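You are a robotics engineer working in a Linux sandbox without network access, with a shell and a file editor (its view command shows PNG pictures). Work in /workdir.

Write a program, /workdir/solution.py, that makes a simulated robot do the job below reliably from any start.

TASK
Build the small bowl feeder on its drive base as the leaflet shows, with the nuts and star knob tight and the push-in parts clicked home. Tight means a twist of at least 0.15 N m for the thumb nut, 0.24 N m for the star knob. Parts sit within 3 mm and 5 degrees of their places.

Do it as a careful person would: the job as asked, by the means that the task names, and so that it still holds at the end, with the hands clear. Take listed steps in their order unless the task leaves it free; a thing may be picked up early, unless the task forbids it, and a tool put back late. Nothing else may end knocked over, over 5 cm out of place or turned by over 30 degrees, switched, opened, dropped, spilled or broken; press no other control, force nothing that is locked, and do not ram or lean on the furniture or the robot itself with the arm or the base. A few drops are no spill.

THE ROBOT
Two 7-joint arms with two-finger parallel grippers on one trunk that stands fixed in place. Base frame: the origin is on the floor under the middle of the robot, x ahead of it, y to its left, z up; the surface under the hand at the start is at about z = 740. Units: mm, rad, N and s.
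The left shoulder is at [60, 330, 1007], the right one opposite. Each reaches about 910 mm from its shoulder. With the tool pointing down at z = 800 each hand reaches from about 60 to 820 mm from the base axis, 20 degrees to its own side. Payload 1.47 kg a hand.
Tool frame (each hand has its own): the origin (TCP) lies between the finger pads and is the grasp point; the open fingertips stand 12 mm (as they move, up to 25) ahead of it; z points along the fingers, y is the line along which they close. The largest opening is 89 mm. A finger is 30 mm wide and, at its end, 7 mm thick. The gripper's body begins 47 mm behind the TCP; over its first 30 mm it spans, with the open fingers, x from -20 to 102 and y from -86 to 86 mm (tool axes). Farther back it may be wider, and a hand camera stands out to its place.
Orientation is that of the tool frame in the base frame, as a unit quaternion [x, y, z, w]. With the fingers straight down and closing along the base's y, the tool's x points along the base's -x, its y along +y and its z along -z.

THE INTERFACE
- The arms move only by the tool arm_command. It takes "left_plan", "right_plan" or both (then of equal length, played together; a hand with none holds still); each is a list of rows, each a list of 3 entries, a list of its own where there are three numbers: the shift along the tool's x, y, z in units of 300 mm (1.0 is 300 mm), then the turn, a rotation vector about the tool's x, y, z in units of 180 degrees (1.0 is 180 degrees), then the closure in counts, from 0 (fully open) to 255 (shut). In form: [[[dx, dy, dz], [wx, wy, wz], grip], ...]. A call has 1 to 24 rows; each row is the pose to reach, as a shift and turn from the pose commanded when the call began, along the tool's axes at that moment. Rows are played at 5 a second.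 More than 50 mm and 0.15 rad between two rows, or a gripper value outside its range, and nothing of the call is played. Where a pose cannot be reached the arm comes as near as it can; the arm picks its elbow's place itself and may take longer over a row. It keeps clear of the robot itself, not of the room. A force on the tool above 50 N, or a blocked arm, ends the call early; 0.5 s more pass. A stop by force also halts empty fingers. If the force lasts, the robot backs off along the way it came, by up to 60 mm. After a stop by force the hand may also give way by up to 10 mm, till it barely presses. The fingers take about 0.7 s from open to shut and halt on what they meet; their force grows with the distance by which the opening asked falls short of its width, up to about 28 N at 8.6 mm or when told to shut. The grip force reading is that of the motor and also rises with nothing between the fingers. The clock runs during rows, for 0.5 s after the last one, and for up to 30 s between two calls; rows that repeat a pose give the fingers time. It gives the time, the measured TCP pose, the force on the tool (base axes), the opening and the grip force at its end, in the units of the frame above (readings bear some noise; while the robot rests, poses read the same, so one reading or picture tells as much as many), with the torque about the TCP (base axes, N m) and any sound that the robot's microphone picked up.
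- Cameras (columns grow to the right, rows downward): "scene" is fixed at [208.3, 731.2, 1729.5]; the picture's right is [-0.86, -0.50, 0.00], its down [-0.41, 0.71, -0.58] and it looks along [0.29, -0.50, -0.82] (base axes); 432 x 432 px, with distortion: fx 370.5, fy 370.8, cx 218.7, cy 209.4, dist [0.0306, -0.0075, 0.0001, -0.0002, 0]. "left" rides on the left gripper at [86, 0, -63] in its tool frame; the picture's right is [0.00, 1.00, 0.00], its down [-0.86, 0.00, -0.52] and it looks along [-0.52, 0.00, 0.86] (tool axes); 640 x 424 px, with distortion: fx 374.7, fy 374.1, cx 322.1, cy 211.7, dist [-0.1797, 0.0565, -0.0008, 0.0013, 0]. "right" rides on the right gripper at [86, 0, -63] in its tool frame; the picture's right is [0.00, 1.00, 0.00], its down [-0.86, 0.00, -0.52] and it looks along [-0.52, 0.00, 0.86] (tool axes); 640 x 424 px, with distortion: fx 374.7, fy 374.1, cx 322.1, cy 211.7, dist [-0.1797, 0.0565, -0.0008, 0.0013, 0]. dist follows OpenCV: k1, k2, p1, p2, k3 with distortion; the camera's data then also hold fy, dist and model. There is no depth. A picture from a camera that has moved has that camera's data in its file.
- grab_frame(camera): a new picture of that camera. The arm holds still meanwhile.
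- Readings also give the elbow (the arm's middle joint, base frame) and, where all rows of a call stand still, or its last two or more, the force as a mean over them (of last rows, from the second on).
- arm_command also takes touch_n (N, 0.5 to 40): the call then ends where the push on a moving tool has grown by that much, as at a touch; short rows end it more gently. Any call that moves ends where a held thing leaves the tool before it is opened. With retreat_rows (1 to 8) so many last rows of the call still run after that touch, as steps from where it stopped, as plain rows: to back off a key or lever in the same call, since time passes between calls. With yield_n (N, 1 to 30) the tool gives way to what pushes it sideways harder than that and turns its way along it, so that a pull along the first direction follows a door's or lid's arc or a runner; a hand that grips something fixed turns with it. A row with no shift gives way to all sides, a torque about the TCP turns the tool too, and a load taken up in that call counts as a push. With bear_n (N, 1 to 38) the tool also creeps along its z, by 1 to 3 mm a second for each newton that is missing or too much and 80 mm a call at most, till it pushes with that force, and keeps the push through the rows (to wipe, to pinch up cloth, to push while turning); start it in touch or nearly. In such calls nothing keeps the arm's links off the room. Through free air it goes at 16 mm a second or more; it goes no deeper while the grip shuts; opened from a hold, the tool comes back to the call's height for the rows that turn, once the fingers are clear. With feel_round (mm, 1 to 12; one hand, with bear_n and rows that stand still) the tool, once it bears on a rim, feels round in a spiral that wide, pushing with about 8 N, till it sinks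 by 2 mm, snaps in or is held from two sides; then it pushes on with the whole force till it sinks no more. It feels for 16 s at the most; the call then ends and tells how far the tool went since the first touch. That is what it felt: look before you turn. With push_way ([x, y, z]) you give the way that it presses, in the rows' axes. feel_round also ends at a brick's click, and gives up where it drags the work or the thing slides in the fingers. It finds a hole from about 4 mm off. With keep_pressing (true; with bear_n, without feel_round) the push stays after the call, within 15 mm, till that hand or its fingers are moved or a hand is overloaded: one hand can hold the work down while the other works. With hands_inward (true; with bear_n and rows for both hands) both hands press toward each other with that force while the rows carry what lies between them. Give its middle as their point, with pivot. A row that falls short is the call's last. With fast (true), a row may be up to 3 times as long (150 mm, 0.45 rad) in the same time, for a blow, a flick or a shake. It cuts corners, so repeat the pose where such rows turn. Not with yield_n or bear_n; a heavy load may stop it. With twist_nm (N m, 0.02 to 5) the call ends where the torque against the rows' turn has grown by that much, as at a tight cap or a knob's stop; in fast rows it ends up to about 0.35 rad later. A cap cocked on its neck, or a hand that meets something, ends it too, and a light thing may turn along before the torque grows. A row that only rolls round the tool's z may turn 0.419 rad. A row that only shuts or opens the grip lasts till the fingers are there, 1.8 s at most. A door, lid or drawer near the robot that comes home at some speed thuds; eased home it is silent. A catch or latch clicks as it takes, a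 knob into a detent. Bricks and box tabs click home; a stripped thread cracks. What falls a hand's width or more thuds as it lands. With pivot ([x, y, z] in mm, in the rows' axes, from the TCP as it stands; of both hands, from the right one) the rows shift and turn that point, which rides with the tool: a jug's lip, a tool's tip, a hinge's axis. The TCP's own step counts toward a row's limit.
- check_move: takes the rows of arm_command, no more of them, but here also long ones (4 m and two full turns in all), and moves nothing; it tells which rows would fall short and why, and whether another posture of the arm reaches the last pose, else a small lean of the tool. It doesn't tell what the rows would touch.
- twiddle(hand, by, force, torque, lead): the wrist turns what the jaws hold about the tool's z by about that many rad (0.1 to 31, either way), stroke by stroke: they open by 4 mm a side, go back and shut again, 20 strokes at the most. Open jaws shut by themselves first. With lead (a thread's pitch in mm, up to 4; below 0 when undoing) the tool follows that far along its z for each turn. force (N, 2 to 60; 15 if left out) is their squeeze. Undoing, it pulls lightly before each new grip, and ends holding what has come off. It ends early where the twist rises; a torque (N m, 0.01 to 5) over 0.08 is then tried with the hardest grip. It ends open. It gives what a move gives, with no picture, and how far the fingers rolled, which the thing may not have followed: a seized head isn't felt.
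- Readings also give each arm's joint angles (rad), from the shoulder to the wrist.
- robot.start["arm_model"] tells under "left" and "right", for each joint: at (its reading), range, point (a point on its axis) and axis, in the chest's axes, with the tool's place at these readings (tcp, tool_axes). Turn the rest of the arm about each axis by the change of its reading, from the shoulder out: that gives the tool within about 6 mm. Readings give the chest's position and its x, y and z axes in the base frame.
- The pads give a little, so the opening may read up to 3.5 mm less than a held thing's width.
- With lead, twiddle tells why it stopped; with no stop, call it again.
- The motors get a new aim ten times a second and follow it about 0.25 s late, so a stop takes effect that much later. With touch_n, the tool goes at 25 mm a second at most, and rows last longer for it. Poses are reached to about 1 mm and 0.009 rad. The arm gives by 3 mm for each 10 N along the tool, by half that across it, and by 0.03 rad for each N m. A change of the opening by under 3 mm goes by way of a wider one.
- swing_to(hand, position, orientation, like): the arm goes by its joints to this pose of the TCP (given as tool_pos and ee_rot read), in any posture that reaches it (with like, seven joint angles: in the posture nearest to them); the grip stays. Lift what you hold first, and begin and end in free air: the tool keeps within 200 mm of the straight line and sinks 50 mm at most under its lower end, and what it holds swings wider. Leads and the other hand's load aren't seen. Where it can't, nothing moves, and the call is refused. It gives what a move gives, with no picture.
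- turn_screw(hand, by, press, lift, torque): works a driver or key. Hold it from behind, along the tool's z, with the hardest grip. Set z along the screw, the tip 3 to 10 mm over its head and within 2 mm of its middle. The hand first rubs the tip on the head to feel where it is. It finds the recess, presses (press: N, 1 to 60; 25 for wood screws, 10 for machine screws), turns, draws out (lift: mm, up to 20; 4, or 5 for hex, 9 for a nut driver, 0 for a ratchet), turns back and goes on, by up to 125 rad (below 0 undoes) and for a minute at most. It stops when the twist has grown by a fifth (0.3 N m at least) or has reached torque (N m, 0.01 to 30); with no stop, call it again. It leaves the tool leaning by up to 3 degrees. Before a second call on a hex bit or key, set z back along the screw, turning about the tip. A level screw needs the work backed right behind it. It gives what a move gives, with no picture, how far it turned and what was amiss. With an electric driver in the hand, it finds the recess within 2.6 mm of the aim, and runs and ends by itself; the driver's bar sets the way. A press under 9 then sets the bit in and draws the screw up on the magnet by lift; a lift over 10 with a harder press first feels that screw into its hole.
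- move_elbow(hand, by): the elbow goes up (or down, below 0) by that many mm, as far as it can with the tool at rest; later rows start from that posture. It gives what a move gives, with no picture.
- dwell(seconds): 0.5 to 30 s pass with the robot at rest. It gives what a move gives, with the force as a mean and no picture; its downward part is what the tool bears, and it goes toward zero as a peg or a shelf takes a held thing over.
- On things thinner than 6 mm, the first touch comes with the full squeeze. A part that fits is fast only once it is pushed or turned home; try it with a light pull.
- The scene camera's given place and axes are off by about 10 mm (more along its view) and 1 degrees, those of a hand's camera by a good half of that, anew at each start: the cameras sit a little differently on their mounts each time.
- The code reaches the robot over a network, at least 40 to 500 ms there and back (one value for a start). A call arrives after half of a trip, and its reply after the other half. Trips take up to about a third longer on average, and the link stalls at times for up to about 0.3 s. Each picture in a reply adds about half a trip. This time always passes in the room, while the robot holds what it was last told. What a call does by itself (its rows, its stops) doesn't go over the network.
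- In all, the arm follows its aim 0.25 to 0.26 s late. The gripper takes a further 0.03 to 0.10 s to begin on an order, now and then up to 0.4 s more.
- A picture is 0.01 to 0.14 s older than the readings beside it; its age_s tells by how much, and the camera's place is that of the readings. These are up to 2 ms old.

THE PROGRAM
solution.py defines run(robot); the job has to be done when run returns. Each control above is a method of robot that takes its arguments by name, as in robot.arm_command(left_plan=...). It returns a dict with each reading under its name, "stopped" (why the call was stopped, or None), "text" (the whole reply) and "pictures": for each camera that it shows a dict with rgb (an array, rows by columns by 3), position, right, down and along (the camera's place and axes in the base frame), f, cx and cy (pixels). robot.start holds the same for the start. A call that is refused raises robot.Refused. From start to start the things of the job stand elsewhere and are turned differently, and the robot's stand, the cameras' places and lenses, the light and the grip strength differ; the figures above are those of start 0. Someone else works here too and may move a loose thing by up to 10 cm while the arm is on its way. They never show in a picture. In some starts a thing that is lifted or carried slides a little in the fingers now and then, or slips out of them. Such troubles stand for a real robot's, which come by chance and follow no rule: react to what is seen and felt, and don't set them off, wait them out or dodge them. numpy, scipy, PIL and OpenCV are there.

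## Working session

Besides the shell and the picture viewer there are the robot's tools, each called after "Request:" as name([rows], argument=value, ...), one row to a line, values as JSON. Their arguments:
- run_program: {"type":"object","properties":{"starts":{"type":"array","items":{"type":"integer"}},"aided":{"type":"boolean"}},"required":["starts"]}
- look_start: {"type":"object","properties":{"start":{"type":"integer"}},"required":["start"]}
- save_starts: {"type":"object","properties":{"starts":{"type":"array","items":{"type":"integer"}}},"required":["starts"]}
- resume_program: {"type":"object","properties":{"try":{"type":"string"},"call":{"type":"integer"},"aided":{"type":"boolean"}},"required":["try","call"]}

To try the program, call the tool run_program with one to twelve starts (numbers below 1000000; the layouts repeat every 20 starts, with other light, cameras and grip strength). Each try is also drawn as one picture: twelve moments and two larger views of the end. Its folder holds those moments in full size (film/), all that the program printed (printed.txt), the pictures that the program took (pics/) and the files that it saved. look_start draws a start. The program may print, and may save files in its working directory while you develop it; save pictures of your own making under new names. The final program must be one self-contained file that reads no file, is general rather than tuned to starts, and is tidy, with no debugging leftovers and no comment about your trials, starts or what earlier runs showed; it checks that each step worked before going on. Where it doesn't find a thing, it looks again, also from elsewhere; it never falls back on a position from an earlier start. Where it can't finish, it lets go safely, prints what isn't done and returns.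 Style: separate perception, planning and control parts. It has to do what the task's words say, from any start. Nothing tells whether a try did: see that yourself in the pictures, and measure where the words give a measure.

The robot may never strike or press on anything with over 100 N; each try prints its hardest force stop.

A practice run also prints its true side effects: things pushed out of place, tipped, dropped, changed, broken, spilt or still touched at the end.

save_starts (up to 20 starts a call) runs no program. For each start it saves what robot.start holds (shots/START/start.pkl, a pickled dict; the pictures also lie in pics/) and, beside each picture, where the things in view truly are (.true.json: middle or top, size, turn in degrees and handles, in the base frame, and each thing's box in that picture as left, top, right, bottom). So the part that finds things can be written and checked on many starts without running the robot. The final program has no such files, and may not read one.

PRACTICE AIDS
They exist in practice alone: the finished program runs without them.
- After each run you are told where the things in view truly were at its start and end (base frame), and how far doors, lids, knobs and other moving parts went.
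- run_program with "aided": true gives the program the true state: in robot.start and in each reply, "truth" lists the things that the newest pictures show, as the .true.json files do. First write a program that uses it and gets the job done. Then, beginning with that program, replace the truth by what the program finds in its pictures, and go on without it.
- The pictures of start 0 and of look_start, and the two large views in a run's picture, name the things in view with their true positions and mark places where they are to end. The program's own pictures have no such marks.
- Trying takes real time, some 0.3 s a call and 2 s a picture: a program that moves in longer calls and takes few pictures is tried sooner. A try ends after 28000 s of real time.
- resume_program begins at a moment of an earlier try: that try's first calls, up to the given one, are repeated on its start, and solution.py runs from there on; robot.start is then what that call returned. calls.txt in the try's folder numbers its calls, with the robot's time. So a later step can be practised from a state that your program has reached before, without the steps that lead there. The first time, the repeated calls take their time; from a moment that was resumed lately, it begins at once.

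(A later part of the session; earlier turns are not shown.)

```bash
cd /workdir; cat src/80_bench.py
```

```text
# ======================================================================================
# The job
# ======================================================================================

class Bench:
    """What is known of the table and the things on it, and the looks that keep it true."""
    ROOM = np.array([[200.0, -800.0], [1060.0, 800.0]])
    # Parts are sought from the most telling to the least; those that look alike are sought together.
    GROUPS = [(FULL_RACK, BOWL, PLATE, COIL), (SPRING, SWITCH, RAIL, CONE), (RELAY, STAR, NUT, KNOB, SENSOR, FUSE)]

    def __init__(self, hands):
        self.hands, self.table, self.things, self.base = hands, self.ROOM, [], None
        self.finds = []         # lost parts as they have been found again

    def known(self, *apart):
        return [thing for thing in self.things if not thing.lost and thing not in apart]

    def route(self, hand, goal, opening):
        obstacles = Obstacles(self.known())
        for headroom in (120, 40):
            way = plan_route(hand.arm, obstacles, self.table, hand.tool, goal, (hand.opening, opening), None, headroom)
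            if way is not None:
                return way
        return None

    def travel(self, hand, goal, opening=FULL_OPENING):
        """Takes an empty hand to a pose, once the other is out of the way."""
        for other in self.hands:
            if other is not hand:
                self.park(other)
        self.go(hand, goal, opening)

    def go(self, hand, goal, opening):
        way = self.route(hand, goal, opening)
        if way is None:
            raise Trouble(f"the {hand.side} hand has no clear way")
        if distance(hand.tool, way[0]) > 15 and opening > hand.opening + 5:
            hand.follow(way[:1])
        hand.aim_fingers(opening)
        if abs(hand.read("joint angles")[2]) > 0.45:
            hand.follow(way[:1], way[1:])
            hand.swing(way[-1])
            hand.follow([goal])
        else:
            hand.follow(way[:1], way[1:], [goal])

    def park(self, hand):
        if distance(hand.tool, hand.arm.waiting) > 20:
            try:
                self.go(hand, hand.arm.waiting, hand.opening)
            except Trouble:
                hand.play(straight(hand.tool, shifted(hand.tool, (TABLE_Z + 300 - hand.tool[2, 3]) * UP), 5), touch_n=10)
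                hand.swing(hand.arm.waiting)

    def overview(self):
        """Pictures of the whole table from above everything on it."""
        views = []
        for hand in self.hands:
            for y, facing in ((386, 1), (66, 1), (254, -1), (574, -1)):
                self.travel(hand, pointing_down([510, y * hand.arm.side, 1080], facing * hand.arm.side * PI / 2))
                views.append(hand.look())
        return views

    def looks_at(self, target, span, rolls=(2.1, 0.0, -2.1), hands=None, subject=None):
        """Pictures of a point from several sides, each by the first hand that can; of a subject, only where it shows."""
        views, obstacles = [], Obstacles(self.known())
        hands = hands or sorted(self.hands, key=lambda hand: np.linalg.norm(hand.arm.shoulder - target))

        def shows(tool):
            return subject is None or share_hidden(subject, (tool @ MOUNT)[:3, 3], self.known(subject)) < 0.6
        for roll in rolls:
            choices = ((hand, tool) for hand in hands for turned in (0, 0.45, -0.45)
                       for tool in viewpoints(hand.arm, obstacles, target, span, roll * hand.arm.side + turned)
                       if shows(tool) and self.route(hand, tool, FULL_OPENING) is not None)
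            for hand, tool in itertools.islice(choices, 1):
                self.travel(hand, tool)
                views.append(hand.look())
        return views

    def second_looks(self):
        """Pictures of the table's quarters from other sides than in the overview."""
        corners = self.table.mean(0) + np.ptp(self.table, axis=0) * np.array([[-1, 1], [1, 1], [1, -1], [-1, -1]]) / [5, 4]
        return [view for corner in corners for view in self.looks_at(np.r_[corner, TABLE_Z], 400, (2.5, -0.5))]

    def find_base(self):
        """Finds the table and the drive base, and learns from the base how the cameras sit. Gives the pictures."""
        views = []
        for looks in (self.overview, self.second_looks):
            views += looks()
            table, leaflet = find_bench(views)
            self.table, self.things = self.ROOM if table is None else table, [leaflet] if leaflet else []
            for self.base in Search(views, self.table, self.things).find({BASE: 1}, self.table, enough=0.2):
                calibrate([self.base], views, [], (16, 10, 6, 2))
                block_over = Thing(Shape("tall things", [block(*np.ptp(self.table, axis=0), 0, 185, "any")], "any"),
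                                   upright(*self.table.mean(0), TABLE_Z))
                self.things += [block_over]
                for hand in self.hands[::-1]:
                    views += self.looks_at(place(self.base.pose, (-10, -45, 0)), 350, hands=[hand])
                calibrate([self.base], views, [], (16, 10, 6, 4, 2, 1.5, 1))
                self.table, leaflet = find_bench(views)
                self.things = [self.base, leaflet] if leaflet else [self.base]
                return views
        raise Trouble("the drive base is nowhere to be seen")

    def survey(self):
        """Finds all that is on the table. A part that is not seen stays on the list as lost."""
        views, lacking = self.find_base(), {FULL_RACK: 1, **LOOSE}
        for looks in (list, self.second_looks):
            if any(lacking.values()):
                views += looks()
                search = Search(views, self.table, self.things)
                for group in self.GROUPS:
                    for thing in search.find({shape: lacking[shape] for shape in group if lacking[shape]}, self.table):
                        self.things.append(thing)
                        lacking[thing.shape] -= 1
        calibrate([thing for thing in self.things if thing.shape.plain], views,
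                  [thing for thing in self.things if not thing.shape.plain], (2, 1, 1))
        for rack in [thing for thing in self.things if thing.shape is FULL_RACK]:
            rack.shape = RACK
            self.things += [Thing(shape, rack.pose @ at) for shape, at in IN_RACK]
        missing = [shape for shape, _ in IN_RACK] * lacking.pop(FULL_RACK) + [shape for shape in lacking for _ in range(lacking[shape])]
        self.things += [Thing(shape, upright(*self.table.mean(0), TABLE_Z), lost=True) for shape in missing]

    def relocate(self, part):
        """Looks for a lost part: round where it was last known, from more sides, and then all over the table.

        What has been taken for it twice in vain may be something else, and counts only if nothing better turns up."""
        last = np.r_[part.middle[:2].clip(self.table[0] + 60, self.table[1] - 60), TABLE_Z + 30]
        near = np.array([last[:2] - 220, last[:2] + 220]).clip(*self.table)
        doubted = [a for a, b in itertools.combinations(self.finds, 2)
                   if a.shape is b.shape is part.shape and np.linalg.norm(a.middle - b.middle) < 6]
        views, part.fitted = [], False
        for looks, area in ((partial(self.looks_at, last, 340), near),
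                            (partial(self.looks_at, last, 400, (-1.1, 1.1), self.hands[::-1]), self.table),
                            (self.overview, self.table), (self.second_looks, self.table),
                            (partial(self.round_feeder, 260, (2.5, 1.5, 0.5, -0.5, -1.5, -2.5)), self.table)):
            views += looks()
            self.check_parts(views, last)
            for found in Search(views, self.table, self.known() + doubted).find({part.shape: 1}, area, standing=False, enough=0.25):
                if not (found.standing and found.score > Search.SURE):
                    views += self.looks_at(found.middle, 220, subject=found)
                    found = Search(best_views(views, found, 5), self.table, self.known()).identify(part.shape, found.middle, False)
                if found.score > 0.36:
                    self.finds.append(found)
                    part.pose, part.score, part.lost = found.pose, found.score, False
                    return
        found = refine(part, best_views(views, part, 5), self.known(), ON_TABLE if part.standing else FREE)
        part.pose, part.score, part.lost = found.pose, found.score, found.score < 0.33 or found.seen < 300

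    def round_feeder(self, span, rolls):
        return self.looks_at(place(self.base.pose, (-10, -60, 80)), span, rolls)

    def check_parts(self, views, spot):
        """Marks parts round a spot as lost if the pictures show that they have been knocked away."""
        for thing in self.known():
            if thing.shape in PINCHES and np.hypot(*(thing.middle - spot)[:2]) < 220:
                seen = refine(thing, best_views(views, thing, 3), self.known(thing), np.array([1, 1, 1, 0, 0, 0.02]), doubts=(2, 1))
                thing.lost = seen.seen > 250 and seen.score < 0.17

    def confirm(self, part, hand):
        """Looks at a part that the hand is about to grip, and corrects its pose. Gives the correction."""
        views, others = [hand.look()], self.known(part)
        if part.standing:
            seen = refine(part, views, others, doubts=(8, 4, 2, 1.5, 1, 1))
        else:
            seen = refine(part, views, others, np.array([2, 2, 0, 0, 0, 0]), pose(part.middle))
        if seen.score < 0.3:
            part.lost = True
            raise Trouble(f"the {part.shape.name} is not where it was")
        if other_way := reversed_fit(seen, views, others):
            part.pose = other_way.pose
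            raise Trouble(f"the {part.shape.name} lies the other way round")
        correction, part.pose = seen.pose @ inverse(part.pose), seen.pose
        return correction
```

```bash
cd /workdir; cat src/00_head.py src/10_solids.py src/20_kit.py src/22_leaflet.py src/25_gripper.py
```

```text
"""Builds the small bowl feeder on its drive base.

The file has five parts: the shapes of the kit, perception (finding those shapes in
the hand cameras' pictures), planning (reach and clearance), control (moving, gripping,
fitting, screwing) and the job itself. Lengths are in mm, angles in rad, forces in N,
and poses are 4 x 4 matrices in the robot's base frame.
"""
import itertools
import re
from collections import Counter
from contextlib import suppress
from dataclasses import dataclass, field, replace
from functools import cache, cached_property, partial

import cv2
import numpy as np
from scipy.spatial import KDTree
from scipy.spatial.transform import Rotation

PI = np.pi
TABLE_Z = 740.0
UP = np.array([0.0, 0.0, 1.0])


def pose(position=(0, 0, 0), turn=(0, 0, 0)):
    """A pose from a position and a rotation vector."""
    result = np.eye(4)
    result[:3, :3] = cv2.Rodrigues(np.asarray(turn, float))[0]
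    result[:3, 3] = position
    return result


def poses_of(turns, positions):
    """A stack of poses from rotation matrices and positions."""
    result = np.tile(np.eye(4), (len(positions), 1, 1))
    result[:, :3, :3], result[:, :3, 3] = turns, positions
    return result


def upright(x=0.0, y=0.0, z=0.0, yaw=0.0):
    c, s = np.cos(yaw), np.sin(yaw)
    return np.array([[c, -s, 0, x], [s, c, 0, y], [0, 0, 1, z], [0, 0, 0, 1.0]])


def inverse(frame):
    result = np.eye(4)
    result[:3, :3] = frame[:3, :3].T
    result[:3, 3] = -frame[:3, 3] @ frame[:3, :3]
    return result


def place(frame, points):
    """Points given in a frame, as seen from outside it."""
    return np.asarray(points, float) @ frame[:3, :3].T + frame[:3, 3]


def shifted(frame, by):
    result = frame.copy()
    result[:3, 3] += by
    return result


def rotation_vector(frame):
    return Rotation.from_matrix(frame[:3, :3]).as_rotvec()


def halfway(a, b):
    between = inverse(a) @ b
    return a @ pose(between[:3, 3] / 2, rotation_vector(between) / 2)


def yaw_of(frame):
    return np.arctan2(frame[1, 0], frame[0, 0])


def wrap(angle, period=2 * PI):
    return (angle + period / 2) % period - period / 2


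def unit(vectors):
    return vectors / np.maximum(np.linalg.norm(vectors, axis=-1, keepdims=True), 1e-9)


def distance(a, b):
    return float(np.linalg.norm(a[:3, 3] - b[:3, 3]))


# ======================================================================================
# Shapes
# ======================================================================================

def circle(radius, z, x=0.0, y=0.0, sides=24, start=0.0):
    angle = start + np.arange(sides) * 2 * PI / sides
    return np.c_[x + radius * np.cos(angle), y + radius * np.sin(angle), np.full(sides, z)]


def oblong(length, width, z, x=0.0, y=0.0):
    return np.array([[1, 1, 0], [-1, 1, 0], [-1, -1, 0], [1, -1, 0]]) * [length / 2, width / 2, 0] + [x, y, z]


class Solid:
    """A convex body between two level outlines, with the rims of any holes in its ends."""
    closed = True

    def __init__(self, foot, head, colour, smooth=False, holes=()):
        self.foot, self.head, self.colour, self.smooth, self.holes = foot, head, colour, smooth, holes
        sides = unit(np.cross(np.roll(foot, -1, 0) - foot, head - foot))
        self.normals = np.vstack([sides, UP, -UP])
        self.offsets = (self.normals * np.vstack([foot, head[:1], foot[:1]])).sum(1)

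    def moved(self, frame):
        return Solid(place(frame, self.foot), place(frame, self.head), self.colour, self.smooth,
                     [place(frame, hole) for hole in self.holes])

    def edges(self):
        """Rows of: start, end, and the normals of the two faces where only an outline shows."""
        rows = [np.c_[ring, np.roll(ring, -1, 0), np.zeros((len(ring), 6))]
                for ring in (self.foot, self.head, *self.holes)]
        sides = self.normals[:-2] * self.smooth
        return np.vstack(rows + [np.c_[self.foot, self.head, sides, np.roll(sides, 1, 0)]])

    def faces(self):
        """For each face: its corners, its outward normal and its colour."""
        sides = np.stack([self.foot, np.roll(self.foot, -1, 0), np.roll(self.head, -1, 0), self.head], 1)
        if not self.closed:
            return [(side, way * normal, self.colour) for side, normal in zip(sides, self.normals) for way in (1, -1)]
        return ([(face, normal, self.colour) for face, normal in zip([*sides, self.head, self.foot], self.normals)]
                + [(hole, UP if hole[0, 2] > self.foot[0, 2] else -UP, "hole") for hole in self.holes])

    def hides(self, points, eye):
        """Whether the body lies between each point and the eye."""
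        outside = points @ self.normals.T - self.offsets + 0.25
        growth = (eye - points) @ self.normals.T
        crossing = -outside / np.where(np.abs(growth) < 1e-9, 1e-9, growth)
        enters = np.where(growth < 0, crossing, 0).max(1)
        leaves = np.where(growth >= 0, crossing, 1).min(1)
        return enters < leaves

    def skin(self, spacing):
        """Points spread over the sides and the top."""
        def steps(a, b):
            return int(np.linalg.norm(a - b, axis=-1).max() / spacing) + 2
        rings = np.stack([self.foot, self.head])
        after = np.roll(rings, -1, 1)
        foot, head = np.hstack(np.linspace(rings, after, steps(rings, after) - 1, endpoint=False))
        inner = np.broadcast_to(head.mean(0), head.shape) if self.closed else head
        points = np.vstack([*np.linspace(foot, head, steps(foot, head)), *np.linspace(head, inner, steps(head, inner))])
        return points[np.unique(np.round(points / (0.7 * spacing)), axis=0, return_index=True)[1]]


class Wall(Solid):
    """The thin side of an open vessel, seen from above."""
    closed = False

    def hides(self, points, eye):
        inner, z = np.hypot(*self.holes[0][0, :2]), self.head[0, 2]
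        at_rim = points + (eye - points) * ((z - points[:, 2]) / (eye[2] - points[:, 2]))[:, None]
        looks_in = (np.hypot(*at_rim[:, :2].T) <= inner) & (np.hypot(*points[:, :2].T) < inner + 3)
        return super().hides(points, eye) & ~looks_in


class Lobed(Solid):
    """A body with a wavy outline, which hides what its round core hides."""

    @cached_property
    def core(self):
        (r0, z0), (r1, z1) = ((np.hypot(*ring[:, :2].T).min(), ring[0, 2]) for ring in (self.foot, self.head))
        return drum(r0, z0, z1, self.colour, top=r1)

    def hides(self, points, eye):
        return self.core.hides(points, eye)


def block(length, width, z0, z1, colour, x=0.0, y=0.0, holes=()):
    return Solid(oblong(length, width, z0, x, y), oblong(length, width, z1, x, y), colour, holes=holes)


def drum(radius, z0, z1, colour, x=0.0, y=0.0, top=None, bore=None, foot_bore=None, sides=24):
    holes = [circle(size, z, x, y, sides) for size, z in ((bore, z1), (foot_bore, z0)) if size]
    return Solid(circle(radius, z0, x, y, sides), circle(top or radius, z1, x, y, sides), colour, True, holes)


def socket(length, width, wall, z0, z1, colour, x=0.0, y=0.0):
    """Four walls round a pocket of the given size."""
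    return block(length + 2 * wall, width + 2 * wall, z0, z1, colour, x, y, [oblong(length, width, z1, x, y)])


def thrice(*solids):
    return [solid.moved(upright(yaw=k * 2 * PI / 3)) for k in range(3) for solid in solids]


@dataclass(eq=False)
class Shape:
    """A kind of thing. Its frame has the origin under its axis, on the face that it stands on."""
    name: str
    solids: list
    key: str                # the colour by which it is first noticed
    fold: int = 1           # how many turns about z look the same; 0 for a round thing
    plain: bool = True      # whether its faces have only the colours given

    def __post_init__(self):
        self.edges = np.vstack([solid.edges() for solid in self.solids])
        self.corners = np.vstack([ring for solid in self.solids for ring in (solid.foot, solid.head)])
        self.radius = np.hypot(*self.corners[:, :2].T).max()
        self.height = self.corners[:, 2].max()
        self.centre = (self.corners.min(0) + self.corners.max(0)) / 2
        self.extent = np.linalg.norm(self.corners - self.centre, axis=1).max()

    @cached_property
    def skin(self):
        return np.vstack([solid.skin(3.0 if self.radius < 100 else 5.0) for solid in self.solids])

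    @cached_property
    def faces(self):
        """All faces' corners in one array, where each face begins in it, their normals and colours."""
        rings, normals, colours = zip(*(face for solid in self.solids for face in solid.faces()))
        return np.vstack(rings), np.cumsum([0, *map(len, rings)]), np.array(normals), colours


def lobes(radius, depth, z):
    ring = circle(1.0, z, sides=36)
    ring[:, :2] *= (radius + depth * np.cos(np.arange(36) * PI / 3))[:, None]
    return ring


BASE = Shape("drive base", [
    block(198.3, 293.5, 0, 11.8, "grey", -10.2, -57.4),
    drum(78, 11.8, 37.1, "blue", sides=64), drum(78, 37.1, 40.2, "blue", top=75, sides=64),
    *thrice(socket(23.05, 35.05, 3.7, 40.2, 52.9, "blue", 52)),
    drum(10.9, 40.2, 112.5, "metal"), drum(10.9, 112.5, 114.5, "metal", top=8.7),
    block(139.4, 55.5, 11.8, 44.6, "cream", 14, -170),
    drum(2.9, 44.6, 58, "metal", -32, -170),
    drum(9.7, 44.6, 57, "dark", 13, -170, bore=6.3),
    socket(22.8, 28.8, 2.75, 44.6, 53.5, "dark", 58, -170),
    socket(14.75, 14.75, 3.75, 11.8, 43.9, "metal", 35, -105),
    *[drum(12.1, 11.8, 31.9, "metal", -91.6, y, bore=9.25) for y in (-85, -155)]], "blue")
RACK = Shape("rack", [block(36, 199, 0, 2, "grey"), block(35.7, 159.8, 2, 26.3, "wood")], "wood", 2)
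LEAFLET = Shape("leaflet", [Solid(oblong(195, 420, 0), oblong(3, 420, 257, 51), "cream")], "cream", plain=False)

KNOB = Shape("speed knob", [drum(11.7, 0, 15.8, "yellow", foot_bore=3.7), drum(11.7, 15.8, 17, "yellow", top=10.8)], "yellow", 0)
FUSE = Shape("fuse", [drum(5.9, 0, 13.3, "metal"), drum(8.35, 13.3, 27, "red", top=7.6)], "red", 0)
RELAY = Shape("relay", [block(21.6, 27.5, 0, 8, "dark"), block(21.6, 27.5, 8, 35.3, "blue")], "blue", 2)
COIL = Shape("magnet coil", [drum(24.1, 0, 2, "metal", foot_bore=11.8, sides=32), drum(22, 2, 54, "orange", sides=32),
                             drum(24.1, 54, 55.6, "metal", bore=11.8, sides=32)], "orange", 0)
SPRING = Shape("spring pack", [
    block(32.8, 21.5, 0, 22, "metal"), Solid(oblong(5.8, 19, 22, -6.7), oblong(5.8, 19, 62.5, 6.9), "blue"),
    block(21.7, 21.7, 62.5, 76, "metal", 7.1), drum(2.85, 76, 96.3, "metal", 7.1, sides=12)], "blue")
PLATE = Shape("armature plate", [
    *thrice(block(18, 20.7, 0, 7.7, "red", 37), drum(12.4, 0, 7.7, "red", 52.5, bore=4.05, foot_bore=4.05)),
    drum(31.1, 0, 7.7, "red", sides=32), drum(19, 7.7, 31.8, "red"),
    Solid(circle(11.4, 31.8, sides=6, start=0.134), circle(11.4, 39.7, sides=6, start=0.134), "metal"),
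    drum(3.9, 39.7, 65.8, "metal", sides=12)], "red", 3)
NUT = Shape("thumb nut", [drum(6.6, 0, 4.4, "brass", foot_bore=3.6), drum(10.65, 4.4, 15, "brass", bore=3.9)], "brass", 0)
BOWL = Shape("feeder bowl", [
    drum(70, 0, 6, "green", sides=48),
    Solid(circle(20.9, 6), circle(20.9, 9.8), "grey", True, [circle(12.2, 9.8, sides=6, start=PI / 6)]),
    Wall(circle(79, 0, sides=64), circle(79.3, 45, sides=64), "any", True, [circle(77, 45, sides=64)]),
    block(52, 17.1, 45.4, 47.4, "yellow", 25.9, -75.6), block(52, 2, 47.4, 54, "yellow", 25.9, -83.1)], "green")
CONE = Shape("centre cone", [drum(26.1, 0, 7.3, "cream", foot_bore=4.6, sides=32),
                             drum(26.1, 7.3, 11.5, "cream", top=11.6, bore=4.6, sides=32)], "cream", 0)
STAR = Shape("star knob", [
    drum(9, 0, 17.3, "brass", foot_bore=4.5), Lobed(lobes(17.6, 1.3, 17.3), lobes(17.6, 1.35, 26.8), "dark", True),
    Lobed(lobes(17.6, 1.35, 26.8), lobes(14.9, 1.2, 29.7), "dark", True)], "dark", 6)
PILLAR = Shape("rail pillar", [drum(7.9, 0, 165.4, "grey"), drum(3.85, 165.4, 177.6, "grey", sides=12)], "grey", 0)
RAIL = Shape("feed rail", [
    block(123.7, 37.9, 0, 8.4, "metal", 0, 7.1, [circle(4.75, z, x) for x in (-35, 35) for z in (0, 8.4)]),
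    socket(15.2, 12.4, 2.55, 8.4, 16, "metal", 0, -1.4),
    *[block(123.7, 6.8, 8.4, 16.4, "grey", 0, y) for y in (10.55, 22.6)]], "grey")
SENSOR = Shape("rail sensor", [block(15.4, 11.5, 0, 29.8, "orange"), drum(2.0, 29.8, 30.2, "red", sides=12)], "orange", 2)
POST = Shape("square post", [block(13.4, 13.4, 0, 180, "dark")], "dark", 4)
SWITCH = Shape("level switch", [
    block(27.5, 27.5, 0, 22.5, "green", holes=[oblong(14.75, 14.75, 0)]), block(27.5, 27.5, 22.5, 44, "green"),
    block(50.5, 5.8, 36.2, 39.6, "grey", 39),
    block(2.4, 22.1, 1.2, 37.3, "metal", 65.4)], "green")

IN_RACK = [(POST, upright(0, -60, 4)), (PILLAR, upright(0, 0, 4)), (PILLAR, upright(0, 60, 4))]
FULL_RACK = Shape("rack", RACK.solids + [solid.moved(at) for shape, at in IN_RACK for solid in shape.solids], "wood")

# The loose parts and their numbers, the most telling first.
LOOSE = {BOWL: 1, PLATE: 1, COIL: 1, SPRING: 3, SWITCH: 1, RELAY: 1, RAIL: 1, CONE: 1, STAR: 1, NUT: 3, KNOB: 1,
         SENSOR: 1, FUSE: 1}


@dataclass(eq=False)
class Thing:
    shape: Shape
    pose: np.ndarray
    score: float = 1.0      # how well the pictures bear it out
    seen: float = 0.0       # how much of its edges they show, in pixels
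    fitted: bool = False    # whether it is part of the feeder or the bench
    lost: bool = False      # whether it is no longer at its pose

    @property
    def middle(self):
        return place(self.pose, self.shape.centre)

    @property
    def standing(self):
        """Whether it stands upright on the table or in the rack."""
        return self.pose[2, 2] > 1 - 1e-7 and self.pose[2, 3] < TABLE_Z + 5

    def reversals(self):
        """The thing turned half round about each of its axes; all of these take up much the same room."""
        middle = self.pose @ pose(self.shape.centre)
        return [replace(self, pose=middle @ pose(turn=PI * axis) @ pose(-self.shape.centre)) for axis in np.eye(3)]

    def deviation(self, other):
        """How far another pose lies from this one: in mm, and in rad beyond what symmetry hides."""
        turn, fold = self.pose[:3, :3].T @ other[:3, :3], self.shape.fold
        twist = wrap(np.arctan2(turn[1, 0] - turn[0, 1], turn[0, 0] + turn[1, 1]), 2 * PI / fold) if fold else 0.0
        return distance(self.pose, other), np.hypot(np.arccos(turn[2, 2].clip(-1, 1)), twist)


@dataclass(frozen=True)
class Pinch:
    """A place where a part can be held."""
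    point: tuple            # comes to lie between the pads
    axis: str               # the line along which they close: "x", "y", "z", or "round" for any level one
    width: float
    depth: float            # how far the fingertips should reach past the point
    floor: float = -np.inf  # the height in the part below which the fingers may not go
    firm: bool = True       # whether the hold is good enough for fitting the part, not just for fetching it


def end_to_end(shape):
    """A pinch for fetching a part that lies on its side."""
    return Pinch((0, 0, shape.height / 2), "z", shape.height, 4, firm=False)


PINCHES = {
    KNOB: [Pinch((0, 0, 11), "round", 23.4, 6), end_to_end(KNOB)],
    FUSE: [Pinch((0, 0, 21), "round", 16.4, 6), end_to_end(FUSE)],
    RELAY: [Pinch((0, 0, 25), "y", 28, 10), Pinch((0, 0, 25), "x", 22, 10), end_to_end(RELAY),
            Pinch((0, 0, 10), "y", 28, 4, firm=False), Pinch((0, 0, 10), "x", 22, 4, firm=False)],
    COIL: [Pinch((0, 0, 44), "round", 48, 14), Pinch((0, 0, 32), "round", 48, 10)],
    SPRING: [Pinch((7.1, 0, 69), axis, 21.7, 11) for axis in "yx"],
    PLATE: [Pinch((0, 0, 23), "round", 37.6, 11)],
    NUT: [Pinch((0, 0, 10), "round", 21.4, 5), end_to_end(NUT)],
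    BOWL: [Pinch((78, 0, 36), "x", 5, 13, floor=22.5)],
    CONE: [Pinch((0, 0, 5), "round", 52, 3.3)],
    STAR: [Pinch((0, 0, 22), "y", 36, 7)],
    PILLAR: [Pinch((0, 0, z), "round", 16, 14) for z in (150, 125)],
    RAIL: [*[Pinch((x, 7.1, 6), "y", 37.9, 4) for x in (0, 35, -35)], Pinch((0, 13, 8.2), "z", 16.4, 6),
           Pinch((0, 7.9, 11), "y", 36.2, 5, firm=False), Pinch((0, -6, 13), "x", 20.3, 3, firm=False)],
    SENSOR: [Pinch((0, 0, 22), "y", 12, 9), Pinch((0, 0, 22), "x", 16, 9), end_to_end(SENSOR),
             Pinch((0, 0, 8), "y", 12, 4, firm=False), Pinch((0, 0, 8), "x", 16, 4, firm=False)],
    POST: [Pinch((0, 0, z), "y", 14, 14) for z in (164, 135)],
    SWITCH: [Pinch((0, 0, 30), "y", 27.5, 12), Pinch((0, 0, 16), "x", 27.5, 8), Pinch((0, 0, 22), "z", 44, 8),
             *[Pinch((0, y, 24), "x", 27.5, 4, firm=False) for y in (8, -8)]],
}


@dataclass(eq=False)
class Step:
    """The fitting of one part."""
    shape: Shape
    seat: np.ndarray        # its place, in the frame of the drive base
    entry: float            # how far above that place it stays if it lands on the rim
    rests_on: tuple = ()    # the steps whose parts give it its place, if not the base
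    clicks: bool = False
    pitch: float = 0.0      # of its thread, if it is screwed on
    torque: float = 0.0     # N m, a little over what counts as tight
    passage: float = 0.0    # the height of a stud that it has to pass before it enters

    @property
    def rise(self):
        """How high over its place the part is brought."""
        return max(self.entry, self.passage) + 14


def leaflet_steps():
    """The steps in the order of the leaflet."""
    panel = [Step(KNOB, upright(-32, -170, 46), 12.3, clicks=True),
             Step(FUSE, upright(13, -170, 45), 12.2, clicks=True),
             Step(RELAY, upright(58, -170, 46), 9.1, clicks=True)]
    coil = Step(COIL, upright(0, 0, 40), 74.5)
    springs = [Step(SPRING, upright(yaw=k * 2 * PI / 3) @ upright(52, 0, 40, -PI / 2), 14) for k in range(3)]
    plate = Step(PLATE, upright(0, 0, 116, np.radians(-7.67)), 21.5, tuple(springs))
    nuts = [Step(NUT, spring.seat @ upright(7.1, 0, 84), 13.2, (spring,), pitch=1.0, torque=0.2) for spring in springs]
    bowl = Step(BOWL, upright(0, 0, 148, -PI / 2), 8, (plate,), passage=34)
    cone = Step(CONE, upright(0, 0, 158), 24, (plate,))
    star = Step(STAR, upright(0, 0, 170), 12.5, (plate,), pitch=1.25, torque=0.3)
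    pillars = [Step(PILLAR, upright(-91.6, y, 12), 19.9, clicks=True) for y in (-85, -155)]
    rail = Step(RAIL, upright(-91.6, -120, 177.1, -PI / 2), 12.5, tuple(pillars))
    sensor = Step(SENSOR, rail.seat @ upright(0, -1.4, 8.2), 8.2, (rail,), clicks=True)
    post = Step(POST, upright(35, -105, 12), 31.5)
    switch = Step(SWITCH, upright(35, -105, 170, PI / 2), 22, (post,))
    return [*panel, coil, *springs, plate, *nuts, bowl, cone, star, *pillars, rail, sensor, post, switch]
FULL_OPENING = 88.8
FINGER_HALF_WIDTH = 15.5
SPARE_OPENING = 10.0        # how much wider than a part the fingers open round it


def fingertip(opening):
    """How far the fingertips stand ahead of the TCP; they swing on links."""
    return np.sqrt(55.0 ** 2 - (opening / 2 - 9.0) ** 2) - 30.3


def gripper_boxes(opening):
    """The hand as boxes in the tool's frame: x from, to, y from, to, z from, to; mirrored in y."""
    y, z, x = opening / 2, fingertip(opening), FINGER_HALF_WIDTH
    return np.array([
        [-x, x, y, y + 7, z - 11, z], [-x, x, y, y + 13.5, z - 42, z - 11], [-x, x, y - 2, y + 18, z - 55, z - 42],
        [-13, 13, y - 2, y + 30, z - 90, z - 50], [-13, 13, y - 2, y + 51, z - 100, z - 59],
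        [-25, 25, -55, 55, -90, -47], [-33, 33, -56, 56, -120, -90], [-42, 42, -56, 56, -290, -120],
        [-56, -28, -25, 25, -122, -85], [70, 114, -20, 20, -105, -58], [30, 90, -8, 8, -135, -90]])


def finger_shape(opening):
    """The two fingers, in the tool's frame."""
    return Shape("fingers", [block(x1 - x0, y1 - y0, z0, z1, "dark", (x0 + x1) / 2, side * (y0 + y1) / 2)
                             for x0, x1, y0, y1, z0, z1 in gripper_boxes(opening)[:3] + [-1, 1, 0, 3, 0, 1]
                             for side in (-1, 1)], "dark", plain=False)
```

```bash
cd /workdir; cat src/30_views.py src/35_edges.py
```

```text
# ======================================================================================
# Perception
# ======================================================================================

MOUNT = np.array([[0, -0.8554, -0.518, 86.1], [1, 0, 0, 0], [0, -0.518, 0.8554, -62.8], [0, 0, 0, 1.0]])

# Hue (degrees), saturation and brightness (0 to 1), each from and to.
COLOURS = {
    "table": (154, 188, 0.145, 0.52, 0.08, 2),
    "yellow": (37, 70, 0.29, 2, 0.12, 2),
    "brass": (34, 75, 0.13, 2, 0.06, 2),
    "orange": (13, 36, 0.45, 2, 0.08, 2),
    "red": (-20, 13, 0.30, 2, 0.10, 2),
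    "blue": (200, 236, 0.34, 2, 0.06, 2),
    "green": (112, 151, 0.27, 2, 0.06, 2),
    "cream": (25, 100, -1, 0.29, 0.36, 2),
    "wood": (27, 48, 0.17, 0.60, 0.14, 2),
    "dark": (-99, 399, -1, 0.30, -1, 0.42),
    "grey": (-99, 399, -1, 0.16, 0.18, 2),
    "metal": (-99, 399, -1, 0.25, -1, 2),
}
INKS = [*COLOURS, "hole", "any"]
TABLE_RGB = np.array([116.0, 150.0, 144.0])     # as a camera without a colour cast shows it


def classify(rgb):
    """How well each pixel fits each of the colours, from 0 to 1."""
    def band(values, low, high, softness):
        return np.clip(np.minimum(values - low, high - values) / softness + 0.5, 0, 1)

    hue, saturation, brightness = cv2.split(cv2.cvtColor(rgb / 255, cv2.COLOR_RGB2HSV))
    hue, pale = np.where(hue > 300, hue - 360, hue), band(saturation, -1, 0.04, 0.04)
    fits = np.array([np.maximum(band(hue, h0, h1, 6), pale) * band(saturation, s0, s1, 0.06) * band(brightness, b0, b1, 0.08)
                     for h0, h1, s0, s1, b0, b1 in COLOURS.values()])
    fits[1:] *= 1 - fits[0]
    return fits


class Camera:
    """A hand's camera: how it really sits on its mount, how its data differ from the arm's readings, and its colour cast."""

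    def __init__(self):
        self.offset, self.casts = np.eye(4), []
        self.differences, self.shift, self.turn = [], np.zeros(6), np.zeros(3)

    def balanced(self, rgb):
        """A picture without the cast, which is learnt from the table's colour in the first few pictures."""
        if len(self.casts) < 6:
            casts = np.log(rgb[::4, ::4].reshape(-1, 3).clip(1) / TABLE_RGB)
            tints, tint = casts - casts.mean(1, keepdims=True), np.zeros(3)
            for spread in (0.2, 0.15, 0.1, 0.07, 0.06):
                table = np.linalg.norm(tints - tint, axis=1) < spread
                tint = np.median(tints[table], 0) if table.any() else tint
            if table.mean() > 0.1:
                self.casts.append(np.median(casts[table], 0))
        return np.float32(rgb / np.exp(np.median(self.casts or [0.0], 0))).clip(0, 255)

    def compare(self, given, tool):
        """Learns how its data differ from the readings: by a shift in the room, a shift on the hand and a turn."""
        expected = tool @ MOUNT
        self.differences.append((np.c_[np.eye(3), given[:3, :3]], expected[:3, 3] - given[:3, 3], rotation_vector(expected @ inverse(given))))
        slopes, shifts, turns = zip(*self.differences)
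        self.shift = np.linalg.lstsq(np.vstack([*slopes, 0.15 * np.eye(6)]), np.r_[np.ravel(shifts), np.zeros(6)])[0]
        self.turn = np.mean(turns, 0)

    def unbiased(self, given):
        result = pose(turn=self.turn) @ given
        result[:3, 3] = given[:3, 3] + self.shift[:3] + given[:3, :3] @ self.shift[3:]
        return result


class View:
    """A picture from a hand's camera, taken with the tool at rest at a pose."""

    def __init__(self, picture, camera, tool, opening):
        axes = np.transpose([picture["right"], picture["down"], picture["along"]])
        self.camera, self.given = camera, pose(picture["position"], Rotation.from_matrix(axes).as_rotvec())
        camera.compare(self.given, tool)
        self.fingers = Thing(finger_shape(opening), tool)
        self.focal = np.array([picture["f"], picture.get("fy", picture["f"])])
        self.centre = np.array([picture["cx"], picture["cy"]])
        self.distortion = picture.get("dist", [0.0] * 5)
        self.rgb = camera.balanced(cv2.GaussianBlur(np.asarray(picture["rgb"], np.float32), (0, 0), 0.6))
        self.size = np.array(self.rgb.shape[1::-1])

    @property
    def frame(self):
        return self.camera.unbiased(self.given) @ self.camera.offset

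    @property
    def tool(self):
        return self.camera.unbiased(self.given) @ inverse(MOUNT)

    @property
    def eye(self):
        return self.frame[:3, 3]

    def project(self, points):
        local = place(inverse(self.frame), points)
        x, y = np.moveaxis(local[..., :2] / np.maximum(local[..., 2:], 1.0), -1, 0)
        k1, k2, p1, p2, k3 = self.distortion
        r2 = x * x + y * y
        scale = 1 + r2 * (k1 + r2 * (k2 + r2 * k3)) + 2 * (p1 * y + p2 * x)
        return np.stack([x * scale + p2 * r2, y * scale + p1 * r2], -1) * self.focal + self.centre

    def inside(self, pixels, margin=0.0):
        return ((pixels > margin) & (pixels < self.size - 1 - margin)).all(-1)


class Sketch:
    """A picture's colours, freed of distortion, beside a drawing of what is known to be in it."""
    FOCAL, MIDDLE = 340.0, np.array([360, 232])
    RAYS = np.dstack([*np.meshgrid((np.arange(720) - 360) / FOCAL, (np.arange(464) - 232) / FOCAL), np.ones((464, 720))])

    def __init__(self, view, table, known):
        self.eye, self.into = view.eye, inverse(view.frame)
        rays = self.RAYS @ self.into[:3, :3]
        pixels = view.project(self.eye + 100 * rays).astype(np.float32)
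        self.fits = np.uint8(255 * classify(cv2.remap(view.rgb, pixels, None, cv2.INTER_LINEAR)))
        self.depth = (self.eye[2] - TABLE_Z) / np.maximum(-rays[..., 2], 1e-3)
        ground = self.eye[:2] + rays[..., :2] * self.depth[..., None]
        on_table = ((ground > table[0] + 6) & (ground < table[1] - 6)).all(-1)
        self.novelty = np.float32(on_table * (1 - self.fits[0] / 255))
        self.depth[~view.inside(pixels)] = 0
        self.depth[[0, -1]] = self.depth[:, [0, -1]] = 0
        for thing in [view.fingers, *known]:
            self.draw(thing)

    def draw(self, thing):
        """Enters a thing's depth, and how far the picture's colours differ from its own."""
        corners, starts, normals, colours = thing.shape.faces
        frame = self.into @ thing.pose
        corners, normals = place(frame, corners), normals @ frame[:3, :3].T
        offsets = (normals * corners[starts[:-1]]).sum(1)
        pixels = (corners[:, :2] / corners[:, 2:].clip(5) * self.FOCAL + self.MIDDLE).clip(-9999, 9999)
        lows = np.minimum.reduceat(pixels, starts[:-1]).clip(0, 2 * self.MIDDLE).astype(int)
        highs = (np.maximum.reduceat(pixels, starts[:-1]) + 2).clip(0, 2 * self.MIDDLE).astype(int)
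        for k in np.flatnonzero((offsets < -1) & (highs > lows).all(1)):
            window, ink = np.s_[lows[k, 1]:highs[k, 1], lows[k, 0]:highs[k, 0]], INKS.index(colours[k])
            outline = np.int32(16 * (pixels[starts[k]:starts[k + 1]] - lows[k]))
            depth = offsets[k] / np.minimum(self.RAYS[window] @ normals[k], -1e-3)
            front = (cv2.fillPoly(np.zeros(depth.shape, np.uint8), [outline], 1, shift=4) > 0) & (depth < self.depth[window] + 0.1)
            self.depth[window][front] = depth[front]
            differs = 1 - self.fits[ink][window][front] / 255 if ink < len(COLOURS) else 0.4
            self.novelty[window][front] = differs * thing.shape.plain

    def cells(self, local):
        """The pixel of each point, given in the camera's frame, and whether nothing known hides it."""
        x, y, z = np.moveaxis(local, -1, 0)
        scale = self.FOCAL / z.clip(5)
        column, row = ((along * scale + (middle + 0.5)).clip(0, 2 * middle - 1).astype(np.int32)
                       for along, middle in zip((x, y), self.MIDDLE.tolist()))
        cells = row * self.depth.shape[1] + column
        return cells, (z > 20) & (z < self.depth.take(cells) + 3)

    def evidence(self, cells, inks, firmness):
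        """Above 0 where a colour shows that nothing known explains, below 0 where it does not show."""
        fit = self.fits.take(inks * self.depth.size + cells) / np.float32(255)
        return fit * self.novelty.take(cells) - (1 - fit) * firmness
def hidden(points, eye, thing):
    """Which of the points a thing hides from the eye."""
    sight, middle = unit(points - eye), thing.middle - eye
    near = np.linalg.norm(np.cross(sight, middle), axis=1) < thing.shape.extent + 1
    result = np.zeros(len(points), bool)
    if near.any():
        into = inverse(thing.pose)
        points, eye = place(into, points[near]), place(into, eye)
        result[near] = np.any([solid.hides(points, eye) for solid in thing.shape.solids], 0)
    return result


def share_hidden(thing, eye, others):
    """The share of a thing's corners that other things hide from the eye."""
    return np.any([hidden(place(thing.pose, thing.shape.corners), eye, other) for other in others], 0).mean()


def edge_points(thing, view, others):
    """Points a few pixels apart on the visible edges of a thing, and the edges' directions."""
    edges = thing.shape.edges
    sight = place(inverse(thing.pose), view.eye) - edges[:, :3]
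    edges = edges[(edges[:, 6:9] * sight).sum(1) * (edges[:, 9:] * sight).sum(1) <= 0]
    starts, ends = place(thing.pose, edges[:, :3]), place(thing.pose, edges[:, 3:6])
    lengths = np.linalg.norm(view.project(starts) - view.project(ends), axis=1)
    counts = np.clip(np.round(lengths / 3), 1, 60).astype(int)
    which = np.repeat(np.arange(len(edges)), counts)
    part = (np.arange(len(which)) + 0.5 - (np.cumsum(counts) - counts)[which]) / counts[which]
    points = starts[which] + part[:, None] * (ends - starts)[which]
    keep = view.inside(view.project(points), 6)
    for cover in [thing, view.fingers, *others]:
        keep[keep] = ~hidden(points[keep], view.eye, cover)
    return points[keep], unit(ends - starts)[which[keep]], np.minimum(lengths / counts / 3, 1)[which[keep]]


def contrast_across(view, pixels, across, steps):
    """The picture's contrast across each expected edge, at so many pixels from it."""
    lines, along = pixels[:, None] + steps[:, None] * across[:, None], across[:, ::-1] * [1, -1]
    change = sum(side * cv2.remap(view.rgb, (lines + (0.5 * side * across + k * along)[:, None]).astype(np.float32),
                                  None, cv2.INTER_CUBIC, borderMode=cv2.BORDER_REPLICATE)
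                 for side in (-1, 1) for k in (-1, 0, 1))
    return np.linalg.norm(change, axis=2) / 3


def common_shift(view, pixels, across, lengths, reach):
    """The shift in the picture that puts most of the expected edges on real ones."""
    contrast = contrast_across(view, pixels, across, np.arange(-3 * reach, 3 * reach + 1) / 2)
    shifts = np.mgrid[-reach:reach + 1, -reach:reach + 1].reshape(2, -1).T
    hits = np.take_along_axis(contrast / (contrast + 25), np.round(2 * across @ shifts.T + 3 * reach).astype(int), 1)
    return shifts[(lengths @ hits * (1 - 0.05 * (shifts ** 2).sum(1) / reach ** 2)).argmax()]


def seek_edges(view, pixels, across, doubt):
    """How far off the picture's edges lie, across the expected ones, and how clear they are."""
    steps = np.arange(-1, 1.001, 1 / 12) * (max(2.0, 2.2 * doubt) + 0.5)
    contrast = contrast_across(view, pixels, across, steps)
    before, peak, after = contrast[:, :-2], contrast[:, 1:-1], contrast[:, 2:]
    merit = ((peak >= before) & (peak > after)) * peak / (peak + 30) * np.exp(-0.5 * (steps[1:-1] / doubt) ** 2)
    best = np.arange(len(pixels)), merit.argmax(1)
    fine = np.clip(0.5 * (before - after)[best] / np.minimum((before - 2 * peak + after)[best], -1e-6), -1, 1)
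    clarity = np.where(merit[best] > 0, peak[best] ** 2 / (peak[best] ** 2 + 15.0 ** 2), 0)
    return steps[1:-1][best[1]] + fine * (steps[1] - steps[0]), clarity


@dataclass
class EdgeMatch:
    """A thing's edges as measured in one picture."""
    view: View
    points: np.ndarray
    slopes: np.ndarray      # pixels across the edge for each mm that its point moves
    misses: np.ndarray
    clarity: np.ndarray
    lengths: np.ndarray     # the share of edge that each point stands for

    @property
    def hits(self):
        return self.clarity * np.exp(-(self.misses / 1.2) ** 2)

    def influence(self, frame):
        """How the edges shift with a shift along, and a turn about, the axes of a frame."""
        return np.c_[self.slopes @ frame[:3, :3], np.cross(self.points - frame[:3, 3], self.slopes) @ frame[:3, :3]]


def match_edges(thing, views, others, doubt):
    """With a doubt of over 3 pixels, the edges are first sought all together."""
    matches = []
    for view in views:
        points, directions, lengths = edge_points(thing, view, others)
        if len(points) >= 8:
            pixels = view.project(points)
            across = unit(view.project(points + 0.1 * directions) - pixels)[:, ::-1] * [-1, 1]
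            slopes = ((view.project(points + 0.1 * np.eye(3)[:, None]) - pixels) * across).sum(2).T / 0.1
            shift = common_shift(view, pixels, across, lengths, doubt) if doubt > 3 else np.zeros(2)
            misses, clarity = seek_edges(view, pixels + shift, across, min(doubt, 2.5))
            matches.append(EdgeMatch(view, points, slopes, misses + across @ shift, clarity, lengths))
    return matches


def robust_step(influence, matches, doubt, leeway, so_far):
    """The change that best explains the edges' misses, held back by each value's leeway."""
    misses = np.concatenate([match.misses for match in matches])
    trust = np.concatenate([match.clarity * match.lengths for match in matches])
    stiffness, step = 1 / np.maximum(leeway, 1e-6) ** 2, np.zeros(len(leeway))
    for tolerance in np.geomspace(2 * doubt, 0.8 * min(doubt, 2.5), 6):
        weighted = influence.T * trust / (1 + ((misses - influence @ step) / tolerance) ** 2) ** 2
        step = np.linalg.solve(weighted @ influence + np.diag(stiffness), weighted @ misses - stiffness * so_far)
    return step


ON_TABLE = np.array([20, 20, 0, 0, 0, 0.3])
FREE = np.array([5, 5, 5, 0.2, 0.2, 0.2])
MOUNT_LEEWAY = np.array([4, 4, 7, 0.012, 0.012, 0.012])


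def refine(thing, views, others, leeway=ON_TABLE, pivot=None, doubts=(5, 2, 1.5, 1, 1)):
    """Moves a thing till its edges lie on those of the pictures.

    The leeway tells how far it may shift along and turn about the pivot's axes, or else its own.
    The score is the share of its visible edges that the pictures show."""
    if pivot is None:
        pivot, leeway = thing.pose @ pose(thing.shape.centre), leeway * [1, 1, 1, 1, 1, thing.shape.fold > 0]
    thing, so_far = replace(thing, score=0.0, seen=0.0), np.zeros(6)
    for doubt in doubts:
        matches = match_edges(thing, views, others, doubt)
        if not matches:
            return thing
        step = robust_step(np.vstack([match.influence(pivot) for match in matches]), matches, doubt, leeway, so_far)
        so_far += step
        thing.pose = pivot @ pose(step[:3], step[3:]) @ inverse(pivot) @ thing.pose
        pivot = shifted(pivot, pivot[:3, :3] @ step[:3])
    lengths = np.concatenate([match.lengths for match in matches])
    hits = np.concatenate([match.hits for match in matches])
    thing.score, thing.seen = lengths @ hits / lengths.sum(), 3 * lengths.sum()
    return thing


def refine_height(thing, views, others, rises):
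    """Fits of a thing that can only have moved up or down, each from another height."""
    return [refine(replace(thing, pose=shifted(thing.pose, rise * UP)), views, others, 3 * np.eye(6)[2], pose(thing.middle))
            for rise in rises]


def refine_seated(thing, views, others):
    """Fits a part that rests in its seat, where it has a little play; a tall one may lean there."""
    lean = 0.02 * (thing.shape.height > 80)
    return refine(thing, views, others, np.array([1, 1, 0, lean, lean, 0.1 * (thing.shape.fold > 0)]), thing.pose)


def refine_placed(part, views, others, seat, spins):
    """Fits a part that has been put upright into its seat, though maybe not all the way, or spun by some angles."""
    height = part.pose[2, 3] - seat[2, 3]
    fits = [fit for spin in spins for fit in refine_height(
        replace(part, pose=upright(*seat[:3, 3], yaw_of(part.pose) + spin)), views, others, (height, 0, 6))]
    seen = max(fits, key=lambda fit: fit.score - 0.002 * abs(fit.pose[2, 3] - part.pose[2, 3]))
    if abs(seen.pose[2, 3] - seat[2, 3]) < 1.8:
        seen.pose[2, 3] = seat[2, 3]
    return refine_seated(seen, views, others)


def refine_askew(part, views, others):
    """Fits a part that may have come to sit askew."""
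    leans = [replace(part, pose=part.pose @ pose(turn=lean)) for lean in np.vstack([[0, 0, 0], circle(0.12, 0, sides=4)])]
    return max((refine(leaning, views, others, FREE / 2, doubts=(4, 2, 1.5, 1, 1)) for leaning in leans), key=lambda fit: fit.score)


def telling_edges(thing, rival, views, others):
    """How far the pictures bear out those edges of a thing that a rival pose of it lacks; below 0 they speak against it."""
    evidence = 0.0
    for match in match_edges(thing, views, others, 1):
        pixels, theirs = match.view.project(match.points), match.view.project(edge_points(rival, match.view, others)[0])
        own = np.linalg.norm(pixels[:, None] - theirs, axis=2).min(1, initial=99) > 4
        evidence += (own * match.lengths) @ (match.hits - 0.3)
    return evidence


def reversed_fit(thing, views, others):
    """The fit of a thing the other way round, if the pictures speak for that; else None."""
    for rival in thing.reversals():
        rival = refine(rival, views, others, np.array([2, 2, 0, 0, 0, 0]), pose(thing.middle), (4, 2, 1.5, 1, 1))
        if rival.score > thing.score - 0.05 and telling_edges(rival, thing, views, others) > telling_edges(thing, rival, views, others) + 2:
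            return rival
    return None


def calibrate(things, views, others, doubts):
    """Corrects the places of things on the table together with how the cameras sit on their mounts."""
    cameras = list(dict.fromkeys(view.camera for view in views))
    leeway = np.r_[np.tile(MOUNT_LEEWAY, len(cameras)), np.tile(ON_TABLE, len(things))]
    for doubt in doubts:
        matches, rows = [], []
        for k, thing in enumerate(things, len(cameras)):
            for match in match_edges(thing, views, [other for other in things + others if other is not thing], doubt):
                row = np.zeros((len(match.misses), len(leeway) // 6, 6))
                row[:, cameras.index(match.view.camera)] = -match.influence(match.view.frame)
                row[:, k] = match.influence(thing.pose)
                matches.append(match)
                rows.append(row.reshape(len(row), -1))
        so_far = np.r_[np.ravel([[c.offset[:3, 3], rotation_vector(c.offset)] for c in cameras]), np.zeros(6 * len(things))]
        steps = robust_step(np.vstack(rows), matches, doubt, leeway, so_far).reshape(-1, 2, 3)
        for camera, step in zip(cameras, steps):
            camera.offset = camera.offset @ pose(*step)
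        for thing, step in zip(things, steps[len(cameras):]):
            thing.pose = thing.pose @ pose(*step)
```

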